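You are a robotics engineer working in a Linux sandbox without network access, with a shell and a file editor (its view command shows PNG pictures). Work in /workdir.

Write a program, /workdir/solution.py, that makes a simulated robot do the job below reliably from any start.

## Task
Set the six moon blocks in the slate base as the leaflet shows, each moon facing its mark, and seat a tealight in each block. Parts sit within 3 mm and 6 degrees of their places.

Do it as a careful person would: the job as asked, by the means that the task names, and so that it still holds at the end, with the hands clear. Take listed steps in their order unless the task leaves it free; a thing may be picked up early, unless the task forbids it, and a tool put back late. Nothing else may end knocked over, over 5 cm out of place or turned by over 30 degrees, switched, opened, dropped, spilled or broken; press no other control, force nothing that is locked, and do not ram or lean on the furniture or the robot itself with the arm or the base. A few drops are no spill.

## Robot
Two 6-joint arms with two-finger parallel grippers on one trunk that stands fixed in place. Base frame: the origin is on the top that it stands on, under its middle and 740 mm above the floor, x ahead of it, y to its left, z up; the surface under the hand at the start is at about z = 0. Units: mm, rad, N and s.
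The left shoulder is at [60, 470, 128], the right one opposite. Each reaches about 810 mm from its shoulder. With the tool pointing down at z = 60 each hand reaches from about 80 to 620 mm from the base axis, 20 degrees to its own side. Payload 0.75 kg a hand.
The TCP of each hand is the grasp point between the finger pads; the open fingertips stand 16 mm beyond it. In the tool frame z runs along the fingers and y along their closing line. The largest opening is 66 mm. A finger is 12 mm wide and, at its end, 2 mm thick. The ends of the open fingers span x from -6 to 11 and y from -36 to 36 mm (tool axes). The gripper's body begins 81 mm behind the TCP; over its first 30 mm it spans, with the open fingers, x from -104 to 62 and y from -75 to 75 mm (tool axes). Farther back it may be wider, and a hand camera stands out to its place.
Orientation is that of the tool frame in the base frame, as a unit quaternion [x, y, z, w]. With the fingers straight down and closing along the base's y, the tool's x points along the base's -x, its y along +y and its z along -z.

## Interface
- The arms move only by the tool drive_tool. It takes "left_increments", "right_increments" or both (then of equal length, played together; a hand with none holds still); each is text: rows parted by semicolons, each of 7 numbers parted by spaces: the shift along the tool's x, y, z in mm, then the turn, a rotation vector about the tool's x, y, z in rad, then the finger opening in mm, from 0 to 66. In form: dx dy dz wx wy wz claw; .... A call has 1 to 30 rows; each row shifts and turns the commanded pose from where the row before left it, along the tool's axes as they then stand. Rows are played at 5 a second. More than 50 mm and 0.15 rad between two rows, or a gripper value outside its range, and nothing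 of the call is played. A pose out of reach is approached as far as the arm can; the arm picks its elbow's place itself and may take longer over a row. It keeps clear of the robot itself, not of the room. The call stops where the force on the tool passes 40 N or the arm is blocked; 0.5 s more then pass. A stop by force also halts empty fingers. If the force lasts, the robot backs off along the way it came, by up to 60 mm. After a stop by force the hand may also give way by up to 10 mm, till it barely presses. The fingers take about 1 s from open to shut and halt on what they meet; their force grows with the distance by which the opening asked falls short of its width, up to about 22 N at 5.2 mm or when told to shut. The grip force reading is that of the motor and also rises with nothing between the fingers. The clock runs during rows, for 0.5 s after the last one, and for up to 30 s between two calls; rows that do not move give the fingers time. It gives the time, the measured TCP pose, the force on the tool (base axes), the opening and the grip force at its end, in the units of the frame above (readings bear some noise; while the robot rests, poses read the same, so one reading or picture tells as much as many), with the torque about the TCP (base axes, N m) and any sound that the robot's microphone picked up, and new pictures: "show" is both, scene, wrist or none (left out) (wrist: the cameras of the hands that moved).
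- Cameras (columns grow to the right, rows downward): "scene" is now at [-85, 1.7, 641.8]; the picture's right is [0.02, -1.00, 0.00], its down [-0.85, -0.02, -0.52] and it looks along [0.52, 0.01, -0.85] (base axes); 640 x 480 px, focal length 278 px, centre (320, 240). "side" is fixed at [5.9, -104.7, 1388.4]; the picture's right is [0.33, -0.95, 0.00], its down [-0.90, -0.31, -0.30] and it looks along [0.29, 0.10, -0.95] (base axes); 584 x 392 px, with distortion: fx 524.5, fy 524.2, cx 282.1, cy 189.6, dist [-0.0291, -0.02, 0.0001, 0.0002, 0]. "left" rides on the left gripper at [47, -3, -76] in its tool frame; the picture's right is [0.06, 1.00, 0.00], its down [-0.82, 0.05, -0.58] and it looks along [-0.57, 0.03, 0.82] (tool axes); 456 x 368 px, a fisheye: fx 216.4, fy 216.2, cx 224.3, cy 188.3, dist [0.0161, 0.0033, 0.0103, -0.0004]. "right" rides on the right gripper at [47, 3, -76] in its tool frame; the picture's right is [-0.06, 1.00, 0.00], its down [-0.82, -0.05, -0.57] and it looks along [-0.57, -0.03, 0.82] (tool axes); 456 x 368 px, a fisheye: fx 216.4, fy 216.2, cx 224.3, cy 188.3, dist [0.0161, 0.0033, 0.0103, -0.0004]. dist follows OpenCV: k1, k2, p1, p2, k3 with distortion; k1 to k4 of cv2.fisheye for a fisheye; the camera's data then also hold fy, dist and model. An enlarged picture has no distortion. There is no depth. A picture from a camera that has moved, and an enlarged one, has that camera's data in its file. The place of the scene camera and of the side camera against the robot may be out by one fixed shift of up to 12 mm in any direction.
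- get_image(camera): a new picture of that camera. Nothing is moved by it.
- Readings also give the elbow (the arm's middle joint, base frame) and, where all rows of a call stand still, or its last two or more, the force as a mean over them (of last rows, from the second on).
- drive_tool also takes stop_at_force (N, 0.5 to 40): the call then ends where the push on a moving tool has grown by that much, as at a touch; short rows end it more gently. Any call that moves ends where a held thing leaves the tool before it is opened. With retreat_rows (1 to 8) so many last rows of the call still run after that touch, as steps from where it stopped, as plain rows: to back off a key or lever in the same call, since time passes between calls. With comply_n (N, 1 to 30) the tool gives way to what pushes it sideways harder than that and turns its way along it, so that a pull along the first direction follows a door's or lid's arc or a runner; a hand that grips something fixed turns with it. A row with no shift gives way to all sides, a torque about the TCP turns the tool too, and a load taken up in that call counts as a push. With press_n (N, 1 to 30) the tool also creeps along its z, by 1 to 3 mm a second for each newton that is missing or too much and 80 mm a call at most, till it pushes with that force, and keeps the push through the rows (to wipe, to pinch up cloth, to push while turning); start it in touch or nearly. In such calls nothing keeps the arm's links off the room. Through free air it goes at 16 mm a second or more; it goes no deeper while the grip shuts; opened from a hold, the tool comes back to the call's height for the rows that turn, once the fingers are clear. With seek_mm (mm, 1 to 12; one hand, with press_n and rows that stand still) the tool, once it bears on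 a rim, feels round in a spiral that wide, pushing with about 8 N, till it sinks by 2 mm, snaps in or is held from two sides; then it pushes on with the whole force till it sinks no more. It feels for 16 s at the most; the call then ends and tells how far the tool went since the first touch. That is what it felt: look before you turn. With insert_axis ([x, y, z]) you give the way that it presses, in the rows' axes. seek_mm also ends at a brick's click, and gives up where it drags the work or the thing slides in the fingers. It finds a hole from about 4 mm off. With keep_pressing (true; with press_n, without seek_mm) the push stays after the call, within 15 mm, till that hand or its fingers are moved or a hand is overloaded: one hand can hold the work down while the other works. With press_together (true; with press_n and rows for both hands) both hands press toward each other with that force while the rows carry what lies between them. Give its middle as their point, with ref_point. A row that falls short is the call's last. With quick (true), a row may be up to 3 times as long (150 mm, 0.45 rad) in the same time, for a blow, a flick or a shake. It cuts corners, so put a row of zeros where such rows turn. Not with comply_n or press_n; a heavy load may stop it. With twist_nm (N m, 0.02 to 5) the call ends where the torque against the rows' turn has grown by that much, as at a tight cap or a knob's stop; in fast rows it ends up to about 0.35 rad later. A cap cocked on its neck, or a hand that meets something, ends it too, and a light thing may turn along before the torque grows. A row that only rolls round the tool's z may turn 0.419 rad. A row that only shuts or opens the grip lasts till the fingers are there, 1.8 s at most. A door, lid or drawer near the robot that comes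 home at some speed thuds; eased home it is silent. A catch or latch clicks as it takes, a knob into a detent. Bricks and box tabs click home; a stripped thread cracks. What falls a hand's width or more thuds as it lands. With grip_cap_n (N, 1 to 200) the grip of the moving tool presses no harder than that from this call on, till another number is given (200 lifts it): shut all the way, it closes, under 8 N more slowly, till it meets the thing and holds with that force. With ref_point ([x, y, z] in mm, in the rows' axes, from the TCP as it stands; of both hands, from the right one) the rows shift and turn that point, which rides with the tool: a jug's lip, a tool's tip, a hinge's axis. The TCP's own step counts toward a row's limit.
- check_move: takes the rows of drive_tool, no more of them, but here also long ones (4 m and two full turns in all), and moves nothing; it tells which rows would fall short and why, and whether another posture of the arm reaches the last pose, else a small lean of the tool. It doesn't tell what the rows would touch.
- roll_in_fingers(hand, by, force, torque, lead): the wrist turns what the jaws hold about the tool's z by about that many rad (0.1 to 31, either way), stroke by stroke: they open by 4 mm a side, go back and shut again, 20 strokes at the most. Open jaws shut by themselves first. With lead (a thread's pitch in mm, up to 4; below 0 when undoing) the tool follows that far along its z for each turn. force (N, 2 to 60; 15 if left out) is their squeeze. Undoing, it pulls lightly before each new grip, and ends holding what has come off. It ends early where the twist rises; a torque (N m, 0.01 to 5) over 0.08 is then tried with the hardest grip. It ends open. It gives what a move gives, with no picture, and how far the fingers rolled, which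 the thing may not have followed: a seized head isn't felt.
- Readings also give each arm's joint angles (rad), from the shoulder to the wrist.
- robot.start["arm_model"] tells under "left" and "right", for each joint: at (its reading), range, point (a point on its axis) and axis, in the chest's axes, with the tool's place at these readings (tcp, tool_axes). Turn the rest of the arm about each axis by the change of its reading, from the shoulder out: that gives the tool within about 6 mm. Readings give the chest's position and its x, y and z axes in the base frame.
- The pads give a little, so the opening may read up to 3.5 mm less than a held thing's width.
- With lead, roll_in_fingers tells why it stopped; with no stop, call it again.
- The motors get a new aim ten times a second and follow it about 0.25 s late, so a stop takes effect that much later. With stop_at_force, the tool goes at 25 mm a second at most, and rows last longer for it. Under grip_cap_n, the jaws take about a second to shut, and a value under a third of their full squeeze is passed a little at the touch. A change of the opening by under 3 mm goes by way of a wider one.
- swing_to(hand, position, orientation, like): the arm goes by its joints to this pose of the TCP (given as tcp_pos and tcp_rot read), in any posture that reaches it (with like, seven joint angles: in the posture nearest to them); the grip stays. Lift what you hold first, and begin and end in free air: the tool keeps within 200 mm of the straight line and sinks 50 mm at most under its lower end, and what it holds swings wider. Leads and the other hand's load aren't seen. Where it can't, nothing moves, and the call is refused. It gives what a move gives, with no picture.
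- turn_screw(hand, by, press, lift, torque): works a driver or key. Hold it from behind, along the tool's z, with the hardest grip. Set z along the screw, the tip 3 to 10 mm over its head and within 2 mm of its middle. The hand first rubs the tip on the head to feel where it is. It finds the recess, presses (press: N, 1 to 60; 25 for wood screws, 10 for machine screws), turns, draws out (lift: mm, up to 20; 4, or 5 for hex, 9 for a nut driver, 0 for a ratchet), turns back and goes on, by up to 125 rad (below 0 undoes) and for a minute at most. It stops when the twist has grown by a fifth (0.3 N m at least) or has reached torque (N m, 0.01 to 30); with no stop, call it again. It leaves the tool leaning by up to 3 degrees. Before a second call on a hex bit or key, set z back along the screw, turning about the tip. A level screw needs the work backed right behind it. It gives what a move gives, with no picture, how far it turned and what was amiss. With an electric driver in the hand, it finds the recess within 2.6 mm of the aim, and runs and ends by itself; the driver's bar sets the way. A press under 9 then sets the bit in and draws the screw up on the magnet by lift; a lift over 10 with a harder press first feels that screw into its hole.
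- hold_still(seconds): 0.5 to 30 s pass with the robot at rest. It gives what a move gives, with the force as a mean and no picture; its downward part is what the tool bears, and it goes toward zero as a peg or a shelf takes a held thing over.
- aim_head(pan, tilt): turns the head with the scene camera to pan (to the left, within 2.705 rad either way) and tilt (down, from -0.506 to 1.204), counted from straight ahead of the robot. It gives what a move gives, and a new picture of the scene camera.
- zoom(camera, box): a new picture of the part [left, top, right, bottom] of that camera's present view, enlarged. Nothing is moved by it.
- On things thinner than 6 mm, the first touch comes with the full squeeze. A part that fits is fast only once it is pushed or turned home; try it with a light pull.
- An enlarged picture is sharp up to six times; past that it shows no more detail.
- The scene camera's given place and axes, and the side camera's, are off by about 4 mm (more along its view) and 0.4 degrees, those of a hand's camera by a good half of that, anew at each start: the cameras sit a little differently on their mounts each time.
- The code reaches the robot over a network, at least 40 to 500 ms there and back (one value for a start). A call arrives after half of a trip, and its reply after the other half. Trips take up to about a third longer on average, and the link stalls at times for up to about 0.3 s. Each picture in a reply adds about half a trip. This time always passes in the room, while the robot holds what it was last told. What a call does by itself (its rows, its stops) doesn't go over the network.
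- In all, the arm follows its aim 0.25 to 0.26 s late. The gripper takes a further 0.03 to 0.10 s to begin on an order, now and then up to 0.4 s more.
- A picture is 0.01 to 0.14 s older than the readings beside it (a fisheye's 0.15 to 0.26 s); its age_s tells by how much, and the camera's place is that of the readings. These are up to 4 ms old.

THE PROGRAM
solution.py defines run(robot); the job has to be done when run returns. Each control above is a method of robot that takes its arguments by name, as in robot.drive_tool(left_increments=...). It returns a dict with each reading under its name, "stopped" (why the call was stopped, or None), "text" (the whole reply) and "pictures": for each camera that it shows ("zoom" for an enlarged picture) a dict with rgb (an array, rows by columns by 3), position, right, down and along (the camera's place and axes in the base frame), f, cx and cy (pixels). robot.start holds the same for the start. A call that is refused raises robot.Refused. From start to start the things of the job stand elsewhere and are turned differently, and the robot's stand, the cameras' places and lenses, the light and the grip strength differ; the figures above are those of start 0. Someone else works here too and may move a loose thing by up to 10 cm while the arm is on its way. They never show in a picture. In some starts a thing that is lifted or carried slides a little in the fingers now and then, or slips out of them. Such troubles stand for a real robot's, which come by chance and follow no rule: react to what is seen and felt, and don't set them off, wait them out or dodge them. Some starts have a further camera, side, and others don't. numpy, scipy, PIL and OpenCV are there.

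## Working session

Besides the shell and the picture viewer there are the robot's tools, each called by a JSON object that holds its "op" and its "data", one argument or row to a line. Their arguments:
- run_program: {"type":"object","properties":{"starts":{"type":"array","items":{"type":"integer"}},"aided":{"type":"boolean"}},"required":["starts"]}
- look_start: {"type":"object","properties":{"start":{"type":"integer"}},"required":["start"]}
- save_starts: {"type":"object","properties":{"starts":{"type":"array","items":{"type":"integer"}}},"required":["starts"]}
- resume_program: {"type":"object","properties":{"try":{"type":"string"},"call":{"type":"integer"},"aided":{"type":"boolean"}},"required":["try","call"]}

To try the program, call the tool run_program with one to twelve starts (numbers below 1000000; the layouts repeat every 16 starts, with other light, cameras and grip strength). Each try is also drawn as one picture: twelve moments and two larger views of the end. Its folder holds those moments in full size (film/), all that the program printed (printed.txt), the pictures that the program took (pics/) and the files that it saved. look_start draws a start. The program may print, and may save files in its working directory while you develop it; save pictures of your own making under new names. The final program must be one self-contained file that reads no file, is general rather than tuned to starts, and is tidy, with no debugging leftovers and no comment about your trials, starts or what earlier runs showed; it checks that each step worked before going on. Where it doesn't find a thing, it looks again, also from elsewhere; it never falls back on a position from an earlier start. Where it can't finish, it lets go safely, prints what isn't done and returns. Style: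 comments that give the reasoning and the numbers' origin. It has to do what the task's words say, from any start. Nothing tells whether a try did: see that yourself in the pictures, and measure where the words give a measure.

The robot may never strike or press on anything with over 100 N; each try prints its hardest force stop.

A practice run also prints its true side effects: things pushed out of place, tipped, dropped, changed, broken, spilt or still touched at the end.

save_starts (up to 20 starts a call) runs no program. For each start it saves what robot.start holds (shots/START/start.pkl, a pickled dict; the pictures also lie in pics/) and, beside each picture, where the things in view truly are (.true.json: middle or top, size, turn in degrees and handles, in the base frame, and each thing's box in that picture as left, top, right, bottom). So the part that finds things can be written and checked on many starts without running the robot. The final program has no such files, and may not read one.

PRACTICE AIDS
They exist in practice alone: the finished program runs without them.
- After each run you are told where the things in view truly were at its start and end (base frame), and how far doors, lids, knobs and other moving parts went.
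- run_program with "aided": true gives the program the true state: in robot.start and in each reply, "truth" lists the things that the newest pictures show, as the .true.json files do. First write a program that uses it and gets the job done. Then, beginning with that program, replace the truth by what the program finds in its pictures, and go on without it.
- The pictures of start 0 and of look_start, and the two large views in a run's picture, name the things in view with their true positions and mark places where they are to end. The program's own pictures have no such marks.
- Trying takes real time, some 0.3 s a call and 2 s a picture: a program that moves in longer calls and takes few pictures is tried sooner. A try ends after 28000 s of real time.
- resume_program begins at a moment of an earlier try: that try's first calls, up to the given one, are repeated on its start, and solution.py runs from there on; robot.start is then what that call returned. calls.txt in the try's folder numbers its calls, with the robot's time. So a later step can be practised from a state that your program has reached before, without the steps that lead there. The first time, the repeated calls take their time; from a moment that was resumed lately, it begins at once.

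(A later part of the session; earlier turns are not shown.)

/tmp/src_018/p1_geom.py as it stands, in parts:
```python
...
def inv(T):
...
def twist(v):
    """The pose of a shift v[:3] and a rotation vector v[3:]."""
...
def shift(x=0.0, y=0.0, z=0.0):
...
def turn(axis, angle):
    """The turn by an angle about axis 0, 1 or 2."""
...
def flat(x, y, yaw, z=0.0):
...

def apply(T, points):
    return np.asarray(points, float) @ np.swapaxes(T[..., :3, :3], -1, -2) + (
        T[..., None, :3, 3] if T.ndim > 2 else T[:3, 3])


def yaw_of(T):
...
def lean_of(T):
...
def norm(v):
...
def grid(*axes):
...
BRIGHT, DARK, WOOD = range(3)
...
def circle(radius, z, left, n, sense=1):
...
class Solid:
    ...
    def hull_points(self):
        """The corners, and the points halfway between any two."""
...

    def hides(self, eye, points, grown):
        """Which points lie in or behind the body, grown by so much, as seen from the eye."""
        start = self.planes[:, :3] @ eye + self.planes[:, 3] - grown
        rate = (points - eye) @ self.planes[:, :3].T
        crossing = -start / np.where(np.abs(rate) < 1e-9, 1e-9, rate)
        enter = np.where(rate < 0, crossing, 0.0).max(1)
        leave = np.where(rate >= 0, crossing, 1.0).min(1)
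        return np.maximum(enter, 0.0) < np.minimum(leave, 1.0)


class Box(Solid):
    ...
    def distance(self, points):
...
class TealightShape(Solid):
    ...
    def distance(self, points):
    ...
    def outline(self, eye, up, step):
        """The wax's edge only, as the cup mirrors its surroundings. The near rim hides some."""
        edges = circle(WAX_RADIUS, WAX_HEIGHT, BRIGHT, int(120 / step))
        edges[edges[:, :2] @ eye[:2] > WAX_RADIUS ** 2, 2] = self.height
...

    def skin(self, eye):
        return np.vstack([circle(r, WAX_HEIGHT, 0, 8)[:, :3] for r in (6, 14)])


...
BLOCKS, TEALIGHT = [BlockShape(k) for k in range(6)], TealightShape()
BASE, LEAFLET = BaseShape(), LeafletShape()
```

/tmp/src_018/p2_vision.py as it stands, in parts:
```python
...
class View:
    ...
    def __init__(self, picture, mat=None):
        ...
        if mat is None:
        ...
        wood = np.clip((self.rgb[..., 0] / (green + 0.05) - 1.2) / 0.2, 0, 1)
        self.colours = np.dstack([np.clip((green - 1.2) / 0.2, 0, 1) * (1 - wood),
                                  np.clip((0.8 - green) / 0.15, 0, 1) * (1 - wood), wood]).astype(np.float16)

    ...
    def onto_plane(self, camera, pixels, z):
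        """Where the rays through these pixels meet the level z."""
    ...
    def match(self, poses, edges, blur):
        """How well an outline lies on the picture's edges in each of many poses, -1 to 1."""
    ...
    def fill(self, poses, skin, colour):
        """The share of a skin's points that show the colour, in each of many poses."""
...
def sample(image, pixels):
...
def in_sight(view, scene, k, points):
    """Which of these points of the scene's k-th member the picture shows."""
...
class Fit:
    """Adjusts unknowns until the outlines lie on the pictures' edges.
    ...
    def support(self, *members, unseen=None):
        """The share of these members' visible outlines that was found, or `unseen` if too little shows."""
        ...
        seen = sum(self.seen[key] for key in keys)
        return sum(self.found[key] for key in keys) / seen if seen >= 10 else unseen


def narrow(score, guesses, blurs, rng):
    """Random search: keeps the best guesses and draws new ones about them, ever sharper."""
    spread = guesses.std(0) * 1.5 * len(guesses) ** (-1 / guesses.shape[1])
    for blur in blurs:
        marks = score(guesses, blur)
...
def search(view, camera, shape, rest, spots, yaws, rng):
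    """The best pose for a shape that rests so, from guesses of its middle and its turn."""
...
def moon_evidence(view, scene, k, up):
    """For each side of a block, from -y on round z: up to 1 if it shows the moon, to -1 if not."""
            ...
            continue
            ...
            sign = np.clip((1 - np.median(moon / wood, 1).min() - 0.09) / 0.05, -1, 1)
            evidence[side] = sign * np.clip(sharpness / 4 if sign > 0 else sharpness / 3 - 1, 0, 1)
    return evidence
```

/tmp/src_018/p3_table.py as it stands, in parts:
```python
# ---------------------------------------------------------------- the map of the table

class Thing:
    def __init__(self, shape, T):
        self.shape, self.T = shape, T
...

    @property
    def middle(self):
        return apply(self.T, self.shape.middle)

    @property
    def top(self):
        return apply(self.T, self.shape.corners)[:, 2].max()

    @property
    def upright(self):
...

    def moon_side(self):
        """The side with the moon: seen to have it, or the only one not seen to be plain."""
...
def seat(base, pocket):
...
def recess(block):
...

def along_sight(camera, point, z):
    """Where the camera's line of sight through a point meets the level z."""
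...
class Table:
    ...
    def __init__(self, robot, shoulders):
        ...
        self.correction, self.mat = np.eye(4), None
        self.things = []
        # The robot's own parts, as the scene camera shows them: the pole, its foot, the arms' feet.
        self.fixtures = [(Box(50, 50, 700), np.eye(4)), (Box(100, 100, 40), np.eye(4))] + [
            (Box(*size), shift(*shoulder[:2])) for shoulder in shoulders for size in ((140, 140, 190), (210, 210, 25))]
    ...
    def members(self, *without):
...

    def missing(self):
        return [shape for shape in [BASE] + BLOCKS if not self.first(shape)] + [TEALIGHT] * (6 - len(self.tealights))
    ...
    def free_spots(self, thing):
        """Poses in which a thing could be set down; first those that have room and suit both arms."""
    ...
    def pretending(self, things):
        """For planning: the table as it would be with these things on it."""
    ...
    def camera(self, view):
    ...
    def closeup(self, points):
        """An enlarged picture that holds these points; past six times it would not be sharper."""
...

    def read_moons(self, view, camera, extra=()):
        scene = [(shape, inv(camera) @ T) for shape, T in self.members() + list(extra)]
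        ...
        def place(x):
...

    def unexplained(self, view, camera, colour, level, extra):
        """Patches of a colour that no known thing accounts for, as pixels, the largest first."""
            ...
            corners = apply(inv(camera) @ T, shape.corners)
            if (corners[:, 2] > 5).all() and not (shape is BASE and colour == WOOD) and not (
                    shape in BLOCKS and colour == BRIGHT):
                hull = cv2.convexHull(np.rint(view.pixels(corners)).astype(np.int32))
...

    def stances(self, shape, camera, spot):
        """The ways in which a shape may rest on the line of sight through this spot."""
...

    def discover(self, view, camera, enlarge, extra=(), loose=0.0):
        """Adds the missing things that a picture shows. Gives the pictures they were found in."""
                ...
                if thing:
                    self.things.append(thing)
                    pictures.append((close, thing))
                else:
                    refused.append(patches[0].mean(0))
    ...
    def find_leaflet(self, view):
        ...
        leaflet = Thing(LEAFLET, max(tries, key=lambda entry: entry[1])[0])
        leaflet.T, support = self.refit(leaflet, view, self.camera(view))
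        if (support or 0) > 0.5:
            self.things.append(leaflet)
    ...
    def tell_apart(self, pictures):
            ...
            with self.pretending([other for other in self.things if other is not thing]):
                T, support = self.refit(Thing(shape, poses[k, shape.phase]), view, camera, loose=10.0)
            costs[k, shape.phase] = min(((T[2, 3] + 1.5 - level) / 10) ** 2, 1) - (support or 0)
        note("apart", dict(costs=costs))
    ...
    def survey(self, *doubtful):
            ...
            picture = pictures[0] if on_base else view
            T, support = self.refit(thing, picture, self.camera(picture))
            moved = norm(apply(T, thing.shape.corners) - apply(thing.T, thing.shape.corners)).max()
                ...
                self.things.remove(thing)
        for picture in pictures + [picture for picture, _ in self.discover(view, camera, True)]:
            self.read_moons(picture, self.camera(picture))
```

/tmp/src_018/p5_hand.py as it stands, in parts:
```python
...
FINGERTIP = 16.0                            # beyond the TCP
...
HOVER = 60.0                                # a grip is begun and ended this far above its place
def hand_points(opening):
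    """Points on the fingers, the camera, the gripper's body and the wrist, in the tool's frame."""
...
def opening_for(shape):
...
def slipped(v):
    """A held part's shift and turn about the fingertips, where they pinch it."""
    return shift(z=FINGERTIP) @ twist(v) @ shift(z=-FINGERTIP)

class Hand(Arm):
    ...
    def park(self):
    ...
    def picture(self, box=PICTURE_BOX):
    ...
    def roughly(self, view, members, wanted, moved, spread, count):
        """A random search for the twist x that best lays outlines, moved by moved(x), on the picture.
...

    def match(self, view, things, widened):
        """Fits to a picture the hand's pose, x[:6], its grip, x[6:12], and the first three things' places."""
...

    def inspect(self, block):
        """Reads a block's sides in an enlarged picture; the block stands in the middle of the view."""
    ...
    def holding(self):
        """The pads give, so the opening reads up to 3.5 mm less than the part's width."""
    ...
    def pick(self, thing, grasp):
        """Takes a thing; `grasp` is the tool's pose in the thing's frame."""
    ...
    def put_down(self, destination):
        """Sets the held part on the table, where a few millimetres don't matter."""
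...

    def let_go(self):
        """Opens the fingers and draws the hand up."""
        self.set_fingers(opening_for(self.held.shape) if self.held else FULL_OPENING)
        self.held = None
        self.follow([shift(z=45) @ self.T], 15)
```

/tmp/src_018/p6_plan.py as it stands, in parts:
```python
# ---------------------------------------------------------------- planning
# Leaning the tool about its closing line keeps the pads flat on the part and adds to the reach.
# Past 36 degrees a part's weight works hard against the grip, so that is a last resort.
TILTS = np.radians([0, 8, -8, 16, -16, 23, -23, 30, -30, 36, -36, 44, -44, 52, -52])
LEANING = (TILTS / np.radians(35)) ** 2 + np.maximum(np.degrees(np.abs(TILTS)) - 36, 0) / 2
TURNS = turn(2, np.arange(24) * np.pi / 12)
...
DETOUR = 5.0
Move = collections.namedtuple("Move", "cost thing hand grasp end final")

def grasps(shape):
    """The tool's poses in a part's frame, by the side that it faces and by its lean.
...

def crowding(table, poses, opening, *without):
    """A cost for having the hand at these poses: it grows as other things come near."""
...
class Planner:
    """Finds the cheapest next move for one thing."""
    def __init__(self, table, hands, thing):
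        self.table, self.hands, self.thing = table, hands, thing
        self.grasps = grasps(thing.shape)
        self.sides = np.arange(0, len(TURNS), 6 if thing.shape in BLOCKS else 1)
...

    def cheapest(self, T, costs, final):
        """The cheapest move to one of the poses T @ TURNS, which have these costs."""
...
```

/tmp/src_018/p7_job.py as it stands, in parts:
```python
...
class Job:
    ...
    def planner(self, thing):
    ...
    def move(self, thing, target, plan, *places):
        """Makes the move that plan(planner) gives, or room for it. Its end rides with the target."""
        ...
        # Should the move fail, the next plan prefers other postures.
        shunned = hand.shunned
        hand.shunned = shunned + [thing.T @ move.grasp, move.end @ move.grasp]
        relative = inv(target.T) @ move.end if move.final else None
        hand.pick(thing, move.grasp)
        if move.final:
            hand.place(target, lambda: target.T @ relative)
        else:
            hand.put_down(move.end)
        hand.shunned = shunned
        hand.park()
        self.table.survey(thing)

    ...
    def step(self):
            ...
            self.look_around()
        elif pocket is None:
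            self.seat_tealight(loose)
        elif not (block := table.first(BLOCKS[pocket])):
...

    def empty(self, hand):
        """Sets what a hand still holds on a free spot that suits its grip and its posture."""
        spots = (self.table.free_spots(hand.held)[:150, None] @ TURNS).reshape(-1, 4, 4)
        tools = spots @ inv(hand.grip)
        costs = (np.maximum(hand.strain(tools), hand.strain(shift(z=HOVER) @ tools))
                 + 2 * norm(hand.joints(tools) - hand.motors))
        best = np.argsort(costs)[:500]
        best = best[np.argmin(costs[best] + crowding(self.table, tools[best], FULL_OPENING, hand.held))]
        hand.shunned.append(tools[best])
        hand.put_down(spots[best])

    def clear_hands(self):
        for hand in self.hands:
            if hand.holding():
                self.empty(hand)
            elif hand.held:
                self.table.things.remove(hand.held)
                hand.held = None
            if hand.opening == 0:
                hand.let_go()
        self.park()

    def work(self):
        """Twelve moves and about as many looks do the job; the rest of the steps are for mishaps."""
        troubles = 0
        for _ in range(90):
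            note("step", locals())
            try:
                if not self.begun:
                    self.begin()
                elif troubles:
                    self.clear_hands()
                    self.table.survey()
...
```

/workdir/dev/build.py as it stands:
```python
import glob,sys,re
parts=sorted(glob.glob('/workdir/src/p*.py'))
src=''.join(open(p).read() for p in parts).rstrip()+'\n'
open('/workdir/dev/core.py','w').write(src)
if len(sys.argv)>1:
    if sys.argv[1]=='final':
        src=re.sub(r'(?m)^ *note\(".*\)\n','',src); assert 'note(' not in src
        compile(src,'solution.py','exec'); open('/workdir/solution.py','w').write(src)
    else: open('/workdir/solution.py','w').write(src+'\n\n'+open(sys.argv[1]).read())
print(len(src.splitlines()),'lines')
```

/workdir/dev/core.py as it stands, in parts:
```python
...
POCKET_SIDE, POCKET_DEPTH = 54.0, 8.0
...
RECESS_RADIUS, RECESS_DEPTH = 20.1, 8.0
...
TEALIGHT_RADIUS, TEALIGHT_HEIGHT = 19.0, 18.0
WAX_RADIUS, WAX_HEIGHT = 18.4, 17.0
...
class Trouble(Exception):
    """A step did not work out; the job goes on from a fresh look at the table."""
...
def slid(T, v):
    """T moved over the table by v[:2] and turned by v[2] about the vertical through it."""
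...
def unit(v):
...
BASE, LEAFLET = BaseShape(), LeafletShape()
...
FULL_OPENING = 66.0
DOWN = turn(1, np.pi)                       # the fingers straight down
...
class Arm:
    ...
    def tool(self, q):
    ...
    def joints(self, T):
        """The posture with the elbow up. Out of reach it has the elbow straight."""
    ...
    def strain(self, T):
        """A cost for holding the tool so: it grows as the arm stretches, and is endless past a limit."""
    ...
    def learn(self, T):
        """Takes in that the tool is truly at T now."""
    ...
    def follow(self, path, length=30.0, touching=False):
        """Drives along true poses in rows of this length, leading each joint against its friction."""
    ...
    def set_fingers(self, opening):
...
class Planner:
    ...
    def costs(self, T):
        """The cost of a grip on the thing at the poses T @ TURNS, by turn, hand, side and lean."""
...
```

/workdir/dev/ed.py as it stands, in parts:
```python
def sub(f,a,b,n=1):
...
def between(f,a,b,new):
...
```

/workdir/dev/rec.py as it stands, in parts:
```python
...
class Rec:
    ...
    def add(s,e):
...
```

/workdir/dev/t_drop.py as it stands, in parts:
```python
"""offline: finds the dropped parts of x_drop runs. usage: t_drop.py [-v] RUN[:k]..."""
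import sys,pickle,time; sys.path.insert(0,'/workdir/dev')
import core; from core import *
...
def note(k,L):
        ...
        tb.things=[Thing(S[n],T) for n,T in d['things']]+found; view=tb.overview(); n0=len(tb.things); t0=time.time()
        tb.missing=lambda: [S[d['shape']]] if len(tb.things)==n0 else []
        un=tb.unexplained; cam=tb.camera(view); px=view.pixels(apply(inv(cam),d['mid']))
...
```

View /tmp/m.png

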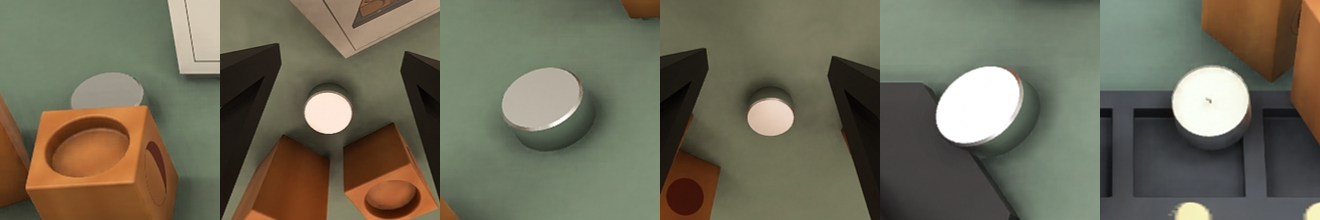

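```bash
cd /workdir; cat > /tmp/e1.py <<'E'
import sys; sys.path.insert(0,'/workdir/dev')
from ed import *
# ---- geometry
sub('p1_geom.py','''def apply(T, points):''','''def about(point, v):
    """A shift v[:3], and a turn v[3:] about a point."""
    return shift(*point) @ twist(v) @ shift(*np.negative(point))


def apply(T, points):''')
sub('p1_geom.py','''    def hides(self, eye, points, grown):''','''    def resting(self, T):
        """The pose T, raised or lowered till the lowest corner is at z = 0."""
        return shift(z=-apply(T, self.corners)[:, 2].min()) @ T

    def flipped(self, T):
        """The pose T, end for end."""
        return T @ shift(z=self.height) @ turn(0, np.pi)

    def hides(self, eye, points, grown):''')
sub('p1_geom.py','''        """The wax's edge only, as the cup mirrors its surroundings. The near rim hides some."""
''','''        """The wax's edge or the bottom's, as the cup's side mirrors the mat. The near rim hides some wax."""
        if eye[2] < 0:
            return circle(WAX_RADIUS, 0, BRIGHT, int(120 / step), -1)
''')
sub('p1_geom.py','''        return np.vstack([circle(r, WAX_HEIGHT, 0, 8)[:, :3] for r in (6, 14)])''','''        return np.vstack([circle(r, WAX_HEIGHT * (eye[2] > 0), 0, 8)[:, :3] for r in (6, 14)])''')
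# ---- vision
sub('p2_vision.py','''np.dstack([np.clip((green - 1.2) / 0.2, 0, 1) * (1 - wood),''','''np.dstack([np.clip((grey - 1.2) / 0.2, 0, 1) * (1 - wood),''')
sub('p2_vision.py','''        return sum(self.found[key] for key in keys) / seen if seen >= 10 else unseen
''','''        return sum(self.found[key] for key in keys) / seen if seen >= 10 else unseen

    @property
    def merit(self):
        """The samples found less those missed: an outline that explains more edges is the better one."""
        return 2 * sum(self.found.values()) - sum(self.seen.values())
''')
sub('p2_vision.py','''            evidence[side] = sign * np.clip(sharpness / 4 if sign > 0 else sharpness / 3 - 1, 0, 1)
    return evidence
''','''            evidence[side] = sign * np.clip(sharpness / 4 if sign > 0 else sharpness / 3 - 1, 0, 1)
    return evidence


def wrong_way_up(view, scene, k):
    """Whether a tealight shows no wick where its top should be, or a wick where its bottom should be."""
    T = scene[k][1]
    eye = inv(T)[:3, 3]
    spots = grid(*[np.arange(-6, 6.1, 0.5)] * 2, [TEALIGHT_HEIGHT * (eye[2] > 0)])
    # The wick shows from 1.5 pixels a millimetre on. Then it is over 23 % darker than the wax,
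    # while the cup's bottom is even to 6 %.
    if view.f < 1.5 * norm(eye) or abs(eye[2]) < 0.5 * norm(eye) or not in_sight(view, scene, k, spots).all():
        return False
    grey = sample(view.rgb, view.pixels(apply(T, spots))).mean(1)
    return (grey.min() < 0.86 * np.median(grey)) != (eye[2] > 0)
''')
# ---- table
between('p3_table.py','''    @property
    def upright(self):''','''    def moon_side(self):''','''    @property
    def askew(self):
        return lean_of(self.T) > np.radians(1)

    @property
    def toppled(self):
        return lean_of(self.T) > np.radians(35)

''')
sub('p3_table.py','''        self.things = []
        # The robot's own''','''        self.things = []
        self.lost = set()                   # shapes that were not where the map had them; only these may lie askew
        # The robot's own''')
sub('p3_table.py','''    def missing(self):''','''    def forget(self, thing):
        self.things.remove(thing)
        self.lost.add(thing.shape)

    def missing(self):''')
between('p3_table.py','''    def read_moons(self''','''    def unexplained(''','''    def scene(self, camera, extra):
        return [(shape, inv(camera) @ T) for shape, T in self.members() + list(extra)]

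    def read_moons(self, view, camera, extra=()):
        scene = self.scene(camera, extra)
        for k, thing in enumerate(self.things):
            if thing.shape in BLOCKS:
                evidence = moon_evidence(view, scene, k, camera[2, :3])
                thing.moon = np.where(np.abs(evidence) > 0.8 * np.abs(thing.moon), evidence, thing.moon)

    def read_wick(self, thing, view, camera, extra):
        """A tealight that fell may be upside down. Puts the map right, and tells whether it had to."""
        wrong = thing.shape is TEALIGHT and TEALIGHT in self.lost and wrong_way_up(
            view, self.scene(camera, extra), self.things.index(thing))
        if wrong:
            thing.T = TEALIGHT.flipped(thing.T)
        return wrong

    def refit(self, thing, view, camera, extra=(), loose=0.0):
        """Fits a thing's place on the level where it stands, or freely if it is askew; gives the pose and the fit.

        `loose` lets height and lean give by so many mm, for a camera that is not yet levelled.
        """
        others, pivot, rough = self.members(thing) + list(extra), thing.middle, thing.T
        spread = np.array([5, 5, loose, loose / 700, loose / 700, 0.1]) + 1e-6
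        reach = int(np.clip(4 * view.f / norm(pivot - camera[:3, 3]), 3, 9))
        reaches = [reach, reach, 3, 2]
        if thing.askew:
            spread, reaches = [10, 10, thing.shape.height / 8, 0.2, 0.2, 0.2], [reach, reach, 6, 4] + reaches
        fit = Fit(lambda x: [(view, camera, [(thing.shape, about(pivot, x) @ rough)] + others, [0])], spread, reaches)
        return about(pivot, fit.x) @ rough, fit

''')
sub('p3_table.py','''            if (corners[:, 2] > 5).all() and not (shape is BASE and colour == WOOD) and not (
                    shape in BLOCKS and colour == BRIGHT):''','''            # Any part may lie on the base, and a tealight on a block.
            may_carry = (shape is BASE and colour != DARK) or (shape in BLOCKS and colour == BRIGHT)
            if (corners[:, 2] > 5).all() and not may_carry:''')
between('p3_table.py','''    def stances(self''','''    def discover(self''','''    def levels(self, shape, camera, spot):
        """The heights at which a shape may rest on the line of sight through this spot."""
        levels = [0.0]
        for thing in self.things:
            if thing.shape is BASE or (thing.shape in BLOCKS and shape is TEALIGHT):
                above = along_sight(camera, spot, thing.top + shape.height / 2) - [0, 0, shape.height / 2]
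                if thing.shape.distance(apply(inv(thing.T), above)) < 20:
                    levels += [thing.top - POCKET_DEPTH, thing.top]
        return levels

    def has_room(self, thing):
        """Whether a thing could be where it seems. An askew one may dip into a hollow."""
        points = apply(thing.T, thing.shape.hull_points())
        return all(sits_in(thing, other) or other.shape.distance(apply(inv(other.T), points)).min() > (
            -11 if thing.askew else -4) for other in self.things)

    def likely(self, view, camera, patch, shapes, stances, count):
        """So many of the best rough matches of these shapes to a patch of table points, as things."""
        tries, pixels = [], view.pixels(apply(inv(camera), patch))
        for shape, (lean, turns, draws) in itertools.product(shapes, stances):
            for level in self.levels(shape, camera, patch.mean(0)):
                rest = shift(z=level) @ shape.resting(turn(0, lean))
                spots = view.onto_plane(camera, self.rng.choice(pixels, draws), apply(rest, shape.middle)[2])
                spots += self.rng.normal(0, 8, spots.shape)
                sight = 0 if shape is BASE else np.arctan2(*(spots[:, :2] - camera[:2, 3]).T[::-1])
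                T, mark = search(view, camera, shape, rest, spots, sight + self.rng.uniform(*turns, draws), self.rng)
                tries.append((mark, Thing(shape, T)))
        things = [thing for _, thing in sorted(tries, key=lambda entry: -entry[0])[:count]]
        # Only the pockets tell the base's front from its back, and only the recess a block's top from its bottom.
        return (things + [Thing(BASE, thing.T @ turn(2, np.pi)) for thing in things if thing.shape is BASE]
                + [Thing(thing.shape, thing.shape.flipped(thing.T)) for thing in things
                   if thing.shape in BLOCKS and thing.shape in self.lost])

    def try_out(self, thing, view, camera, extra, loose):
        """Fits a rough match closely. Gives its merit, its support and itself, or None if it is no good."""
        fitted, fit = self.refit(thing, view, camera, extra, loose)
        if thing.askew:
            thing.T = fitted
        else:
            spot = along_sight(camera, apply(fitted, thing.shape.middle), thing.middle[2])
            thing.T = flat(*spot[:2], yaw_of(fitted), thing.T[2, 3])
        skin = thing.shape.skin((inv(thing.T) @ camera)[:3, 3])
        # Standing upright is likelier than not, and so is sitting just where a hollow is.
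        merit = fit.merit - 8 * thing.askew + 4 * any(sits_in(thing, other) for other in self.things)
        note("identify", dict(thing=thing, shape=thing.shape, support=fit.support(0), merit=merit))
        if (fit.support(0, unseen=0) > 0.7 and self.has_room(thing)
                and view.fill(inv(camera) @ thing.T, skin, thing.shape.colour) > 0.5):
            return merit, fit.support(0), thing

    def identify(self, view, camera, patch, shapes, extra, loose):
        """Looks for one of these shapes at a patch of table points; gives a Thing or None."""
        def good(things):
            return list(filter(None, (self.try_out(thing, view, camera, extra, loose) for thing in things)))

        matches = good(self.likely(view, camera, patch, shapes, BASE_STANCES if BASE in shapes else UPRIGHT, 5))
        if all(support < 0.9 for _, support, _ in matches):
            matches += good(self.likely(view, camera, patch, [s for s in shapes if s in self.lost - {BASE}], ASKEW, 10))
        return max(matches, key=lambda match: match[0])[2] if matches else None

''')
sub('p3_table.py','''                    self.things.append(thing)
                    pictures.append((close, thing))''','''                    self.things.append(thing)
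                    self.read_wick(thing, close, eye, extra)
                    pictures.append((close, thing))''')
sub('p3_table.py','''class Thing:
''','''# How a thing is searched for: its lean, a range of turns and the number of guesses. A part's turns
# count from the line of sight, so that the same faces show throughout a range.
BASE_STANCES = [(0.0, (-np.pi, 0), 20000)]
UPRIGHT = [(0.0, (0, np.pi / 2), 3000)]
ASKEW = [(lean, (k * np.pi / 4, (k + 1) * np.pi / 4), 800) for lean in np.radians([12, 25, 40, 55, 72, 90]) for k in range(8)]


class Thing:
''')
sub('p3_table.py','''# ---------------------------------------------------------------- the map of the table

''','''# ---------------------------------------------------------------- the map of the table
''')
sub('p3_table.py','''def along_sight(''','''def sits_in(thing, other):
    """Whether a thing stands in one of the other's pockets, or in its recess."""
    if other.shape is BASE:
        hollows, width = [seat(other, pocket) for pocket in range(6)], POCKET_SIDE
    else:
        hollows, width = [recess(other)] * (other.shape in BLOCKS), 2 * RECESS_RADIUS
    offsets = [np.abs(apply(inv(T), thing.T[:3, 3])) for T in hollows]
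    return any(offset[:2].max() < (width - thing.shape.width) / 2 + 2 and offset[2] < 3 for offset in offsets)


def along_sight(''')
sub('p3_table.py','''        leaflet.T, support = self.refit(leaflet, view, self.camera(view))
        if (support or 0) > 0.5:''','''        leaflet.T, fit = self.refit(leaflet, view, self.camera(view))
        if fit.support(0, unseen=0) > 0.5:''')
sub('p3_table.py','''                T, support = self.refit(Thing(shape, poses[k, shape.phase]), view, camera, loose=10.0)
            costs[k, shape.phase] = min(((T[2, 3] + 1.5 - level) / 10) ** 2, 1) - (support or 0)''','''                T, fit = self.refit(Thing(shape, poses[k, shape.phase]), view, camera, loose=10.0)
            costs[k, shape.phase] = min(((T[2, 3] + 1.5 - level) / 10) ** 2, 1) - fit.support(0, unseen=0)''')
between('p3_table.py','''            T, support = self.refit(thing, picture, self.camera(picture))''','''        for picture in pictures + [''','''            T, fit = self.refit(thing, picture, self.camera(picture))
            moved = norm(apply(T, thing.shape.corners) - apply(thing.T, thing.shape.corners)).max()
            note("check", dict(locals(), support=fit.support(0)))
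            if thing in doubtful or (fit.support(0) is not None and (fit.support(0) < 0.7 or moved > 3)):
                pictures.append(self.closeup(apply(thing.T, thing.shape.corners)))
                T, fit = self.refit(thing, pictures[-1], self.camera(pictures[-1]))
                note("closeup", dict(locals(), support=fit.support(0)))
            elif not on_base:
                continue
            if fit.support(0, unseen=0) > 0.65:
                thing.T = T
            elif fit.support(0) is not None:
                self.forget(thing)
''')
E
python3 /tmp/e1.py && python3 dev/build.py && sed -i 's/tb.missing=lambda:/tb.lost={S[d["shape"]]}; tb.missing=lambda:/' dev/t_drop.py && export OMP_NUM_THREADS=1 && (python3 dev/t_drop.py 018_start0 018_start1 018_start14 > /tmp/a.txt & python3 dev/t_drop.py 018_start3 018_start6 018_start9 > /tmp/b.txt; wait; cat /tmp/a.txt /tmp/b.txt)
```

```text
1762 lines
start0 0 tealight tilt 0 z 55.0 -> (array([0. , 1.3, 0. ]), 'lean 0') 0.4s
start0 1 tealight tilt 180 z 9.0 -> NOT FOUND 0.1s
start0 2 tealight tilt 0 z 58.0 -> (array([-1.4,  0.2,  1. ]), 'lean 0') 0.4s
start0 3 tealight tilt 180 z 9.0 -> (array([-0.8, -0.2,  2.2]), 'lean 176') 2.1s
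start0 4 tealight tilt 0 z 70.0 -> NOT FOUND 0.1s
start1 0 thin cres tilt 9 z 38.0 -> (array([ 1.9,  0.6, -0.2]), 'lean 171') 0.7s
start1 1 half moon tilt 90 z 42.0 -> (array([ 0.3, -0.4,  0.3]), 'lean 90') 9.3s
start1 2 gibbous m tilt 90 z 42.0 -> (array([ 0.5, -0.1, -0.5]), 'lean 90') 10.3s
start1 3 full moon tilt 0 z 54.0 -> (array([ 0.5, -0.3,  0. ]), 'lean 0') 0.7s
start1 4 tealight tilt 0 z 52.0 -> (array([0.4, 1. , 1. ]), 'lean 0') 0.5s
start1 5 tealight tilt 0 z 9.0 -> (array([0.5, 0.3, 0. ]), 'lean 0') 0.2s
start14 0 tealight tilt 0 z 46.0 -> (array([-0.2,  0.8,  1. ]), 'lean 0') 0.3s
start14 1 tealight tilt 180 z 9.0 -> NOT FOUND 0.1s
start14 2 tealight tilt 0 z 67.0 -> (array([ 0.5, -0.2,  0. ]), 'lean 0') 0.3s
start14 3 tealight tilt 0 z 73.0 -> (array([0.1, 1.1, 0. ]), 'lean 0') 0.3s
start14 4 tealight tilt 0 z 85.0 -> (array([0.5, 0.7, 0. ]), 'lean 0') 0.3s
start3 0 thin cres tilt 0 z 39.0 -> (array([-0.5,  0.7,  0. ]), 'lean 0') 0.9s
start3 1 gibbous m tilt 0 z 48.0 -> (array([ 0.2, -0.2,  0. ]), 'lean 0') 0.8s
start3 2 full moon tilt 0 z 54.0 -> (array([ 1.7, -0. ,  0. ]), 'lean 0') 0.9s
start3 3 tealight tilt 0 z 61.0 -> (array([-2. ,  0.9,  0. ]), 'lean 0') 0.5s
start3 4 tealight tilt 0 z 79.0 -> NOT FOUND 0.1s
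start3 5 tealight tilt 0 z 25.0 -> (array([ 0. , -0.1,  0. ]), 'lean 0') 0.4s
start3 6 tealight tilt 16 z 25.0 -> (array([5.2, 1. , 5.4]), 'lean 61') 4.4s
start3 7 tealight tilt 0 z 9.0 -> (array([ 0.8, -1.1,  0. ]), 'lean 0') 0.2s
start3 8 tealight tilt 0 z 9.0 -> (array([ 0.6, -0.3,  0. ]), 'lean 0') 0.2s
start6 0 thin cres tilt 0 z 39.0 -> (array([0.9, 0.8, 0. ]), 'lean 0') 0.6s
start6 1 half moon tilt 90 z 42.0 -> (array([0.6, 0.3, 0.1]), 'lean 90') 10.9s
start6 2 gibbous m tilt 0 z 40.0 -> (array([0.5, 0.6, 0. ]), 'lean 0') 0.6s
start6 3 full moon tilt 0 z 54.0 -> (array([-0.6,  0.2,  0. ]), 'lean 0') 0.7s
start6 4 tealight tilt 0 z 61.0 -> (array([ 1.6, -0.1,  0. ]), 'lean 0') 0.4s
start6 5 tealight tilt 0 z 70.0 -> (array([-2.5, -1. ,  1. ]), 'lean 0') 0.3s
start6 6 tealight tilt 0 z 9.0 -> (array([0.5, 0.3, 0. ]), 'lean 0') 0.2s
start6 7 tealight tilt 0 z 9.0 -> (array([-0.7,  1.2,  0. ]), 'lean 0') 0.2s
start9 0 tealight tilt 0 z 46.0 -> (array([-0.7,  0.1,  1. ]), 'lean 0') 0.3s
start9 1 tealight tilt 0 z 61.0 -> (array([1.9, 1. , 0. ]), 'lean 0') 0.3s
start9 2 tealight tilt 0 z 58.0 -> (array([-2.4, -0.3,  1. ]), 'lean 0') 0.3s
start9 3 tealight tilt 0 z 73.0 -> (array([1.8, 1.5, 0. ]), 'lean 0') 0.4s
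start9 4 tealight tilt 0 z 70.0 -> (array([-3.1, -0.2,  1. ]), 'lean 0') 0.3s
start9 5 tealight tilt 0 z 85.0 -> (array([ 1.7, -0.2,  0. ]), 'lean 0') 0.4s
```

```bash
cd /workdir; export OMP_NUM_THREADS=1; python3 dev/t_drop.py -v 018_start1:0; python3 dev/t_drop.py -v 018_start14:1; python3 dev/t_drop.py -v 018_start3:6 | tail -22;  python3 dev/t_drop.py  018_start1:2 018_start6:1 018_start3:6 018_start14:1 >/dev/null
```

```text
       thin crescent block [341. 153.  39.] lean 0 sup 0.36 {'merit': np.int64(-28)}
       thin crescent block [347. 155.  31.] lean 0 sup 0.36 {'merit': np.int64(-26)}
       thin crescent block [353. 158.  23.] lean 0 sup 0.5 {'merit': np.int64(0)}
       thin crescent block [343. 152.  38.] lean 171 sup 1.0 {'merit': np.int64(68)}
       thin crescent block [343. 152.  37.] lean 171 sup 1.0 {'merit': np.int64(67)}
       thin crescent block [343. 152.  37.] lean 171 sup 1.0 {'merit': np.int64(67)}
start1 0 thin cres tilt 9 z 38.0 -> (array([ 1.9,  0.6, -0.2]), 'lean 171') 0.9s
start14 0 tealight tilt 0 z 46.0 -> (array([-0.2,  0.8,  1. ]), 'lean 0') 0.4s
start14 1 tealight tilt 180 z 9.0 -> NOT FOUND 0.1s
start3 0 thin cres tilt 0 z 39.0 -> (array([-0.5,  0.7,  0. ]), 'lean 0') 0.9s
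start3 1 gibbous m tilt 0 z 48.0 -> (array([ 0.2, -0.2,  0. ]), 'lean 0') 0.9s
start3 2 full moon tilt 0 z 54.0 -> (array([ 1.7, -0. ,  0. ]), 'lean 0') 0.8s
start3 3 tealight tilt 0 z 61.0 -> (array([-2. ,  0.9,  0. ]), 'lean 0') 0.4s
start3 4 tealight tilt 0 z 79.0 -> NOT FOUND 0.1s
start3 5 tealight tilt 0 z 25.0 -> (array([ 0. , -0.1,  0. ]), 'lean 0') 0.4s
       tealight [404. -34.  25.] lean 0 sup 0.72 {'merit': np.int64(18)}
       tealight [410. -35.  17.] lean 0 sup 0.65 {'merit': np.int64(12)}
       tealight [416. -35.   9.] lean 0 sup 0.68 {'merit': np.int64(14)}
       tealight [419. -35.  22.] lean 57 sup 0.97 {'merit': np.int64(19)}
       tealight [413. -35.  30.] lean 61 sup 1.0 {'merit': np.int64(32)}
       tealight [405. -36.  30.] lean 16 sup 1.0 {'merit': np.int64(32)}
       tealight [409. -36.  26.] lean 17 sup 1.0 {'merit': np.int64(32)}
       tealight [413. -35.  30.] lean 61 sup 0.98 {'merit': np.int64(30)}
       tealight [415. -36.  18.] lean 18 sup 0.95 {'merit': np.int64(28)}
       tealight [419. -35.  23.] lean 58 sup 0.97 {'merit': np.int64(19)}
       tealight [405. -36.  30.] lean 16 sup 1.0 {'merit': np.int64(32)}
       tealight [408. -34.  37.] lean 62 sup 1.0 {'merit': np.int64(32)}
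       tealight [403. -36.  33.] lean 16 sup 1.0 {'merit': np.int64(32)}
start3 6 tealight tilt 16 z 25.0 -> (array([5.2, 1. , 5.4]), 'lean 61') 6.8s
```

View /tmp/m.png

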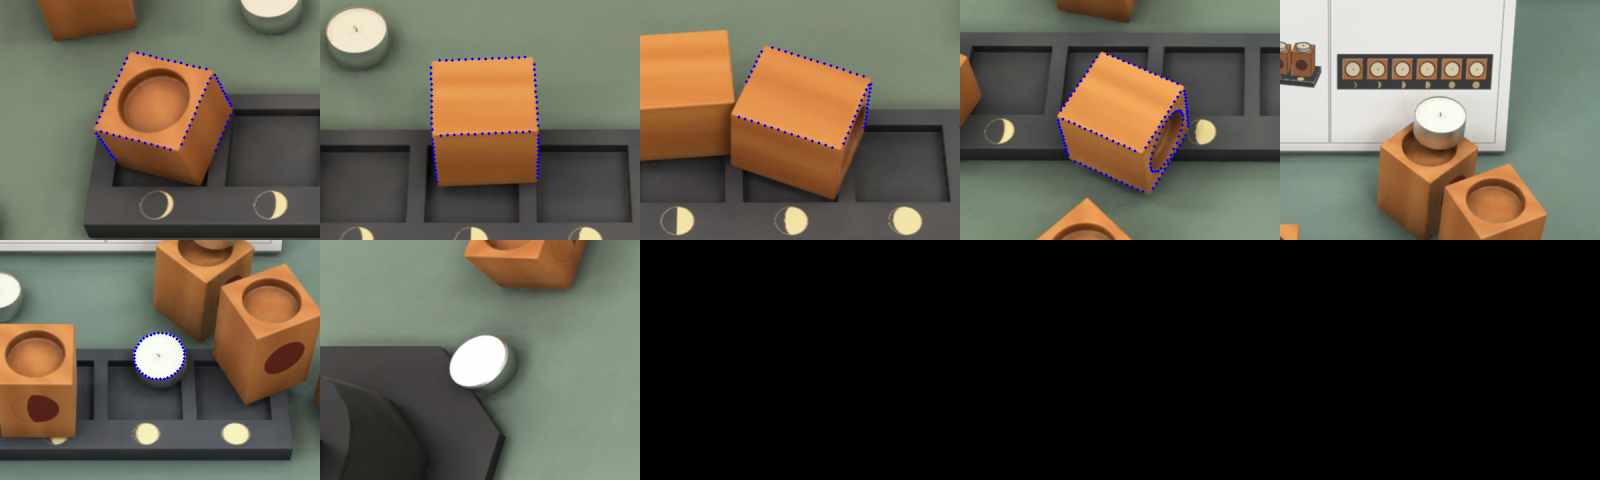

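```bash
cd /workdir; cat > /tmp/e2.py <<'E'
import sys; sys.path.insert(0,'/workdir/dev')
from ed import *
between('p3_table.py','''        things = [thing for _, thing in sorted(tries''','''    def discover(self''','''        return [thing for _, thing in sorted(tries, key=lambda entry: -entry[0])[:count]]

    def try_out(self, thing, view, camera, extra, loose):
        """Fits a rough match closely; gives its merit, and its support, which is 0 if it can't be right."""
        fitted, fit = self.refit(thing, view, camera, extra, loose)
        if thing.askew:
            thing.T = fitted
        else:
            spot = along_sight(camera, apply(fitted, thing.shape.middle), thing.middle[2])
            thing.T = flat(*spot[:2], yaw_of(fitted), thing.T[2, 3])
        skin = thing.shape.skin((inv(thing.T) @ camera)[:3, 3])
        possible = self.has_room(thing) and view.fill(inv(camera) @ thing.T, skin, thing.shape.colour) > 0.5
        # Standing upright is likelier than leaning, and so is sitting just where a hollow is.
        odds = 4 * any(sits_in(thing, other) for other in self.things) - thing.askew * (6 + 6 * np.sin(lean_of(thing.T)))
        note("identify", dict(thing=thing, shape=thing.shape, support=fit.support(0), merit=fit.merit + odds))
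        return fit.merit + odds, possible * fit.support(0, unseen=0)

    def identify(self, view, camera, patch, shapes, extra, loose):
        """Looks for one of these shapes at a patch of table points; gives a Thing or None."""
        matches = []

        def consider(things):
            for thing in things:
                matches.append((*self.try_out(thing, view, camera, extra, loose), thing))
                # Only the pockets tell the base's front from its back, only the recess a block's top from its bottom.
                for _ in range(2 if thing.shape in BLOCKS and thing.shape in self.lost else thing.shape is BASE):
                    thing = Thing(thing.shape, thing.T @ turn(2, np.pi) if thing.shape is BASE else thing.shape.flipped(thing.T))
                    matches.append((*self.try_out(thing, view, camera, extra, loose), thing))

        consider(self.likely(view, camera, patch, shapes, BASE_STANCES if BASE in shapes else UPRIGHT, 5))
        if all(support < 0.9 for _, support, _ in matches):
            consider(self.likely(view, camera, patch, [shape for shape in shapes if shape in self.lost], ASKEW, 8))
        good = [(merit, thing) for merit, support, thing in matches if support > 0.7]
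        return max(good, key=lambda match: match[0])[1] if good else None

''')
sub('p3_table.py','''        self.lost.add(thing.shape)''','''        self.lost |= {thing.shape} - {BASE}''')
sub('p3_table.py','''# shapes that were not where the map had them; only these may lie askew''','''# the kinds of part that have gone astray; only these may lie askew''')
between('p3_table.py','''    def read_wick(self''','''    def refit(self''','''    def turned_over(self, thing, view, camera, extra):
        """A part that fell may have its top at the other end. Puts the map right, and tells whether it had to."""
        if thing.shape not in self.lost:
            return False
        other = Thing(thing.shape, thing.shape.flipped(thing.T))
        if thing.shape is TEALIGHT:
            wrong = wrong_way_up(view, self.scene(camera, extra), self.things.index(thing))
        else:
            with self.pretending([one for one in self.things if one is not thing]):
                wrong = np.subtract(*(self.refit(one, view, camera, extra)[1].merit for one in (other, thing))) > 8
        if wrong:
            thing.T = other.T
        return wrong

''')
sub('p3_table.py','self.read_wick(thing, close, eye, extra)','self.turned_over(thing, close, eye, extra)')
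# ---- hand
sub('p5_hand.py','''    return shift(z=FINGERTIP) @ twist(v) @ shift(z=-FINGERTIP)''','''    return about([0, 0, FINGERTIP], v)''')
between('p5_hand.py','''    def match(self''','''    def inspect(self''','''    def leeway(self, part, widened):
        """By how much a part may be shifted and turned from where the hand expects it."""
        if not self.held:
            sliding = np.array([6, 6, 6, 0.1, 0.1, 0.1]) * (1 + widened / 2)
        elif widened:
            sliding = np.array([8, 1.5, 8, 0.03, 0.25, 0.03])
        else:
            sliding = np.array([0.15, 0.5, 3] if part.shape is TEALIGHT else [3, 1.5, 3])
            sliding = np.r_[sliding, 0.03, 0.07, 0.03]
        # A disc tells little of its distance and lean, so at first it is taken to slide only downward.
        if part and part.shape is TEALIGHT and not widened:
            sliding[3:] = 0.003
        return sliding

    def match(self, view, things, part, widened):
        """Fits to a picture the hand's pose, x[:6], the part's in the hand, x[6:12], and three things' places."""
        guess, practised = self.T, len(self.lessons) > 1

        def members(x):
            T = guess @ twist(x[:6])
            return ([(thing.shape, slid(thing.T, v)) for thing, v in zip(things, x[12:].reshape(-1, 3))]
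                    + [(thing.shape, thing.T) for thing in things[3:]]
                    + ([(part.shape, T @ slipped(x[6:12]) @ self.grip)] if part else []) + self.fingers(T))

        # At first the hand may be 15 mm and 6 degrees off; later looks find it within a third of that.
        doubt = np.repeat([4, 0.02] if practised and not widened else [9, 0.05], 3)
        sliding, x = self.leeway(part, widened), np.zeros(21)
        nearby = [(shape, inv(guess) @ T) for shape, T in members(x)]
        wanted = [k for k, thing in enumerate(things) if thing.shape is not LEAFLET and not thing.askew]
        x[:6] = self.roughly(view, nearby, wanted, lambda x: inv(twist(x)), doubt, 2000 if doubt[0] < 5 else 10000)
        if part:
            wanted.append(len(things))
            x[6:12] = self.roughly(view, nearby, wanted[-1:], slipped, sliding, 8000 if sliding[0] > 5 else 2000)
        return Fit(lambda x: [(view, guess @ twist(x[:6]) @ self.mount, members(x), wanted)],
                   np.r_[doubt, sliding, [0.5, 0.5, 0.005] * 3], (6, 4, 3, 2, 2), x)

    def look(self, target=None):
        """Finds the hand's true pose, how it holds its part, and the places of what is near."""
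        view, guess, table, part = self.picture(), self.T, self.table, self.held
        if target and target.askew and not part:
            # The map has an askew thing only roughly, so it is measured from the hand, like a held one.
            part, self.grip = target, inv(guess) @ target.T
        things = sorted((thing for thing in table.things if thing is not part), key=lambda thing: (
            thing is not target, thing.shape.distance(apply(inv(thing.T), guess[:3, 3]))))
        count = len(things)
        for widened in False, True:
            fit = self.match(view, things, part, widened)
            note("look", locals())
            whole = fit.support(*range(count), unseen=1)
            if part and fit.support(count, unseen=0) < 0.6:
                astray = part
            # The blocks that stand in the base may hide nearly all of it; then they speak for it.
            elif target in things and fit.support(0, unseen=1) < 0.5 and not (target.shape is BASE and whole > 0.7):
                astray = target
            elif whole < 0.45:
                astray = None
            else:
                break
        else:
            if astray and not self.held:
                table.forget(astray)
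                self.look()
            raise Trouble(f"the {self.hand} hand doesn't find the {astray.shape.name if astray else 'table'} as it should be")
        if fit.support(*range(count)):
            self.learn(guess @ twist(fit.x[:6]))
        if part:
            self.grip = slipped(fit.x[6:12]) @ self.grip
            part.T = self.T @ self.grip
        for thing, v in zip(things, fit.x[12:].reshape(-1, 3)):
            thing.T = slid(thing.T, v)
        camera, fingers = self.T @ self.mount, self.fingers(self.T)
        if target and not self.held and table.turned_over(target, view, camera, fingers):
            raise Trouble(f"the {target.shape.name} has its top at the other end")
        table.read_moons(view, camera, fingers)
        table.discover(view, camera, False, fingers)

''')
between('p5_hand.py','''    def let_go(self):''',None,'''    def let_go(self):
        """Opens the fingers, at first no wider than needed, and draws the hand up."""
        self.set_fingers(min(self.width + 19, FULL_OPENING))
        self.held = None
        self.follow([shift(z=45) @ self.T], 15)
        self.opening = FULL_OPENING


''')
# ---- planning
between('p6_plan.py','''# Leaning the tool about''','''TURNS = ''','''# Leaning the tool about its closing line keeps the pads flat on the part and adds to the reach.
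TILTS = np.radians([0, 8, -8, 16, -16, 23, -23, 30, -30, 36, -36, 44, -44, 52, -52])
''')
between('p6_plan.py','''def grasps(shape):''','''def crowding(''','''def grasps(shape, tilts):
    """The tool's poses in a part's frame, by the side that it faces and by its lean.

    A block is held 24 mm under its top, near its centre of mass. A tealight is held by its top
    8 mm, so the fingertips stay 2 mm above the block when it is seated.
    """
    depth = 24.0 if shape in BLOCKS else 9.0 - 3 * np.abs(np.sin(tilts))
    height = np.where(np.cos(tilts) > 0, shape.height - depth, depth)
    return TURNS[:, None] @ shift(z=height) @ DOWN @ turn(1, tilts) @ shift(z=-FINGERTIP)


def leaning(angle):
    """A cost for leaning the tool. Past 36 degrees a part's weight works hard against the grip."""
    return (angle / np.radians(35)) ** 2 + np.maximum(np.degrees(np.abs(angle)) - 36, 0) / 2


''')
between('p6_plan.py','''        self.grasps = grasps(thing.shape)''','''    def cheapest(self''','''        self.grasps = grasps(thing.shape, TILTS)
        self.sides = np.arange(0, len(TURNS), 6 if thing.shape in BLOCKS else 1)
        self.taking = self.costs(thing.T)[0]

    def gripping(self, T, grasps):
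        """The cost of these grasps on the thing at the pose T, for each hand."""
        tools, middle = T @ grasps, apply(T, self.thing.shape.middle)
        costs = np.stack([np.maximum(hand.strain(tools), hand.strain(shift(z=HOVER) @ tools)) for hand in self.hands])
        # The hand comes straight down, so its closing line has to be nearly level.
        slant = np.abs(tools[..., 2, 1])
        costs += leaning(np.pi - lean_of(tools)) + np.where(slant < 0.25, (slant / 0.1) ** 2, np.inf)
        reached = np.isfinite(costs).any(0)
        # The fingers may come right down to what a tealight stands in.
        under = [other for other in self.table.things
                 if other.top < middle[2] + 3 and other.shape.distance(apply(inv(other.T), middle)) < 12]
        costs[:, reached] += crowding(self.table, tools[reached], opening_for(self.thing.shape), self.thing, *under)
        return costs

    def costs(self, T):
        """The cost of a grip on the thing at the poses T @ TURNS, by turn, hand, side and lean."""
        return self.gripping(T, self.grasps)[:, (np.arange(len(TURNS))[:, None] + self.sides) % len(TURNS)].swapaxes(0, 1)

    def righting(self):
        """For a toppled thing, a grip from as near its top end as can be. The move's end is left open."""
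        tilts = np.radians(np.arange(-178, 180, 4))
        options = grasps(self.thing.shape, tilts)[self.sides]
        # What can't be stood up at once is laid on its side, a quarter turn from upright.
        later = np.minimum(leaning(tilts), 2 * DETOUR + leaning(np.abs(tilts) - np.pi / 2))
        costs = self.gripping(self.thing.T, options) + later
        hand, side, lean = np.unravel_index(np.argmin(costs), costs.shape)
        return Move(costs.min(), self.thing, self.hands[hand], options[side, lean], None, False)

''')
# ---- job
between('p7_job.py','''        shunned = hand.shunned
''','''        hand.shunned = shunned
        hand.park()''','''        shunned = hand.shunned
        hand.shunned = shunned + [T @ move.grasp for T in (thing.T, move.end) if T is not None]
        relative = inv(target.T) @ move.end if move.final else None
        hand.pick(thing, move.grasp)
        if move.final:
            hand.place(target, lambda: target.T @ relative)
        elif move.end is None:
            self.empty(hand)
        else:
            hand.put_down(move.end)
''')
sub('p7_job.py','''        elif pocket is None:
''','''        elif toppled := [thing for thing in loose if thing.toppled]:
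            self.move(min(toppled, key=lambda thing: self.planner(thing).righting().cost), None, Planner.righting)
        elif pocket is None:
''')
between('p7_job.py','''    def empty(self, hand):''','''    def work(self):''','''    def empty(self, hand):
        """Sets what a hand holds on a free spot: upright if its grip allows that, or else on the way there.

        A block is then laid down with its top toward the arm. A tealight would roll away on its
        side; it is let go at 58 degrees, from where it tips onto its bottom.
        """
        thing = hand.held
        tipping = np.r_[0, 0, 0, unit(hand.grip[1, :2]), 0] * np.radians(90 if thing.shape in BLOCKS else 58)
        rests = np.array([thing.shape.resting(twist(way * tipping)) for way in (0, 1, -1)])
        heights = np.maximum(3 - apply(rests @ inv(hand.grip), hand_points(FULL_OPENING))[..., 2].min(1), 0)
        spots = self.table.free_spots(thing)[:150, None, None] @ TURNS[:, None] @ shift(z=heights) @ rests
        tools, outward = spots @ inv(hand.grip), unit(spots[..., :2, 3] - hand.shoulder[:2])
        costs = (np.maximum(hand.strain(tools), hand.strain(shift(z=HOVER) @ tools)) + norm(hand.joints(tools) - hand.motors)
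                 + heights / 2 + [0, 12, 12] + 3 * (spots[..., :2, 2] * outward).sum(-1))
        best = np.unravel_index(np.argsort(costs, None)[:500], costs.shape)
        k = np.argmin(costs[best] + crowding(self.table, tools[best], FULL_OPENING, thing))
        hand.shunned.append(tools[best][k])
        hand.put_down(spots[best][k])
        self.table.forget(thing)

    def clear_hands(self):
        for hand in self.hands:
            if hand.holding():
                self.empty(hand)
            elif hand.held:
                self.table.forget(hand.held)
                hand.held = None
            if hand.opening == 0:
                hand.let_go()
        self.park()

''')
E
python3 /tmp/e2.py && python3 dev/build.py && export OMP_NUM_THREADS=1 && (python3 dev/t_drop.py 018_start0 018_start1 > /tmp/a.txt & python3 dev/t_drop.py 018_start3 018_start6 > /tmp/b.txt; wait; cat /tmp/a.txt /tmp/b.txt | grep -v "tilt 0 .*lean 0")
```

```text
1827 lines
start0 1 tealight tilt 180 z 9.0 -> NOT FOUND 0.1s
start0 3 tealight tilt 180 z 9.0 -> (array([-1.1, -0.5,  2.5]), 'lean 177') 3.5s
start0 4 tealight tilt 0 z 70.0 -> NOT FOUND 0.1s
start1 0 thin cres tilt 9 z 38.0 -> (array([ 1.8,  0.5, -0.1]), 'lean 9') 1.5s
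start1 1 half moon tilt 90 z 42.0 -> (array([ 0.3, -0.4,  0.3]), 'lean 90') 16.2s
start1 2 gibbous m tilt 90 z 42.0 -> (array([ 0.5, -0.1, -0.5]), 'lean 90') 11.4s
start3 4 tealight tilt 0 z 79.0 -> NOT FOUND 0.1s
start3 6 tealight tilt 16 z 25.0 -> (array([-2.5, -0.3,  4.9]), 'lean 16') 7.3s
start6 1 half moon tilt 90 z 42.0 -> (array([0.6, 0.3, 0.2]), 'lean 90') 14.5s
```

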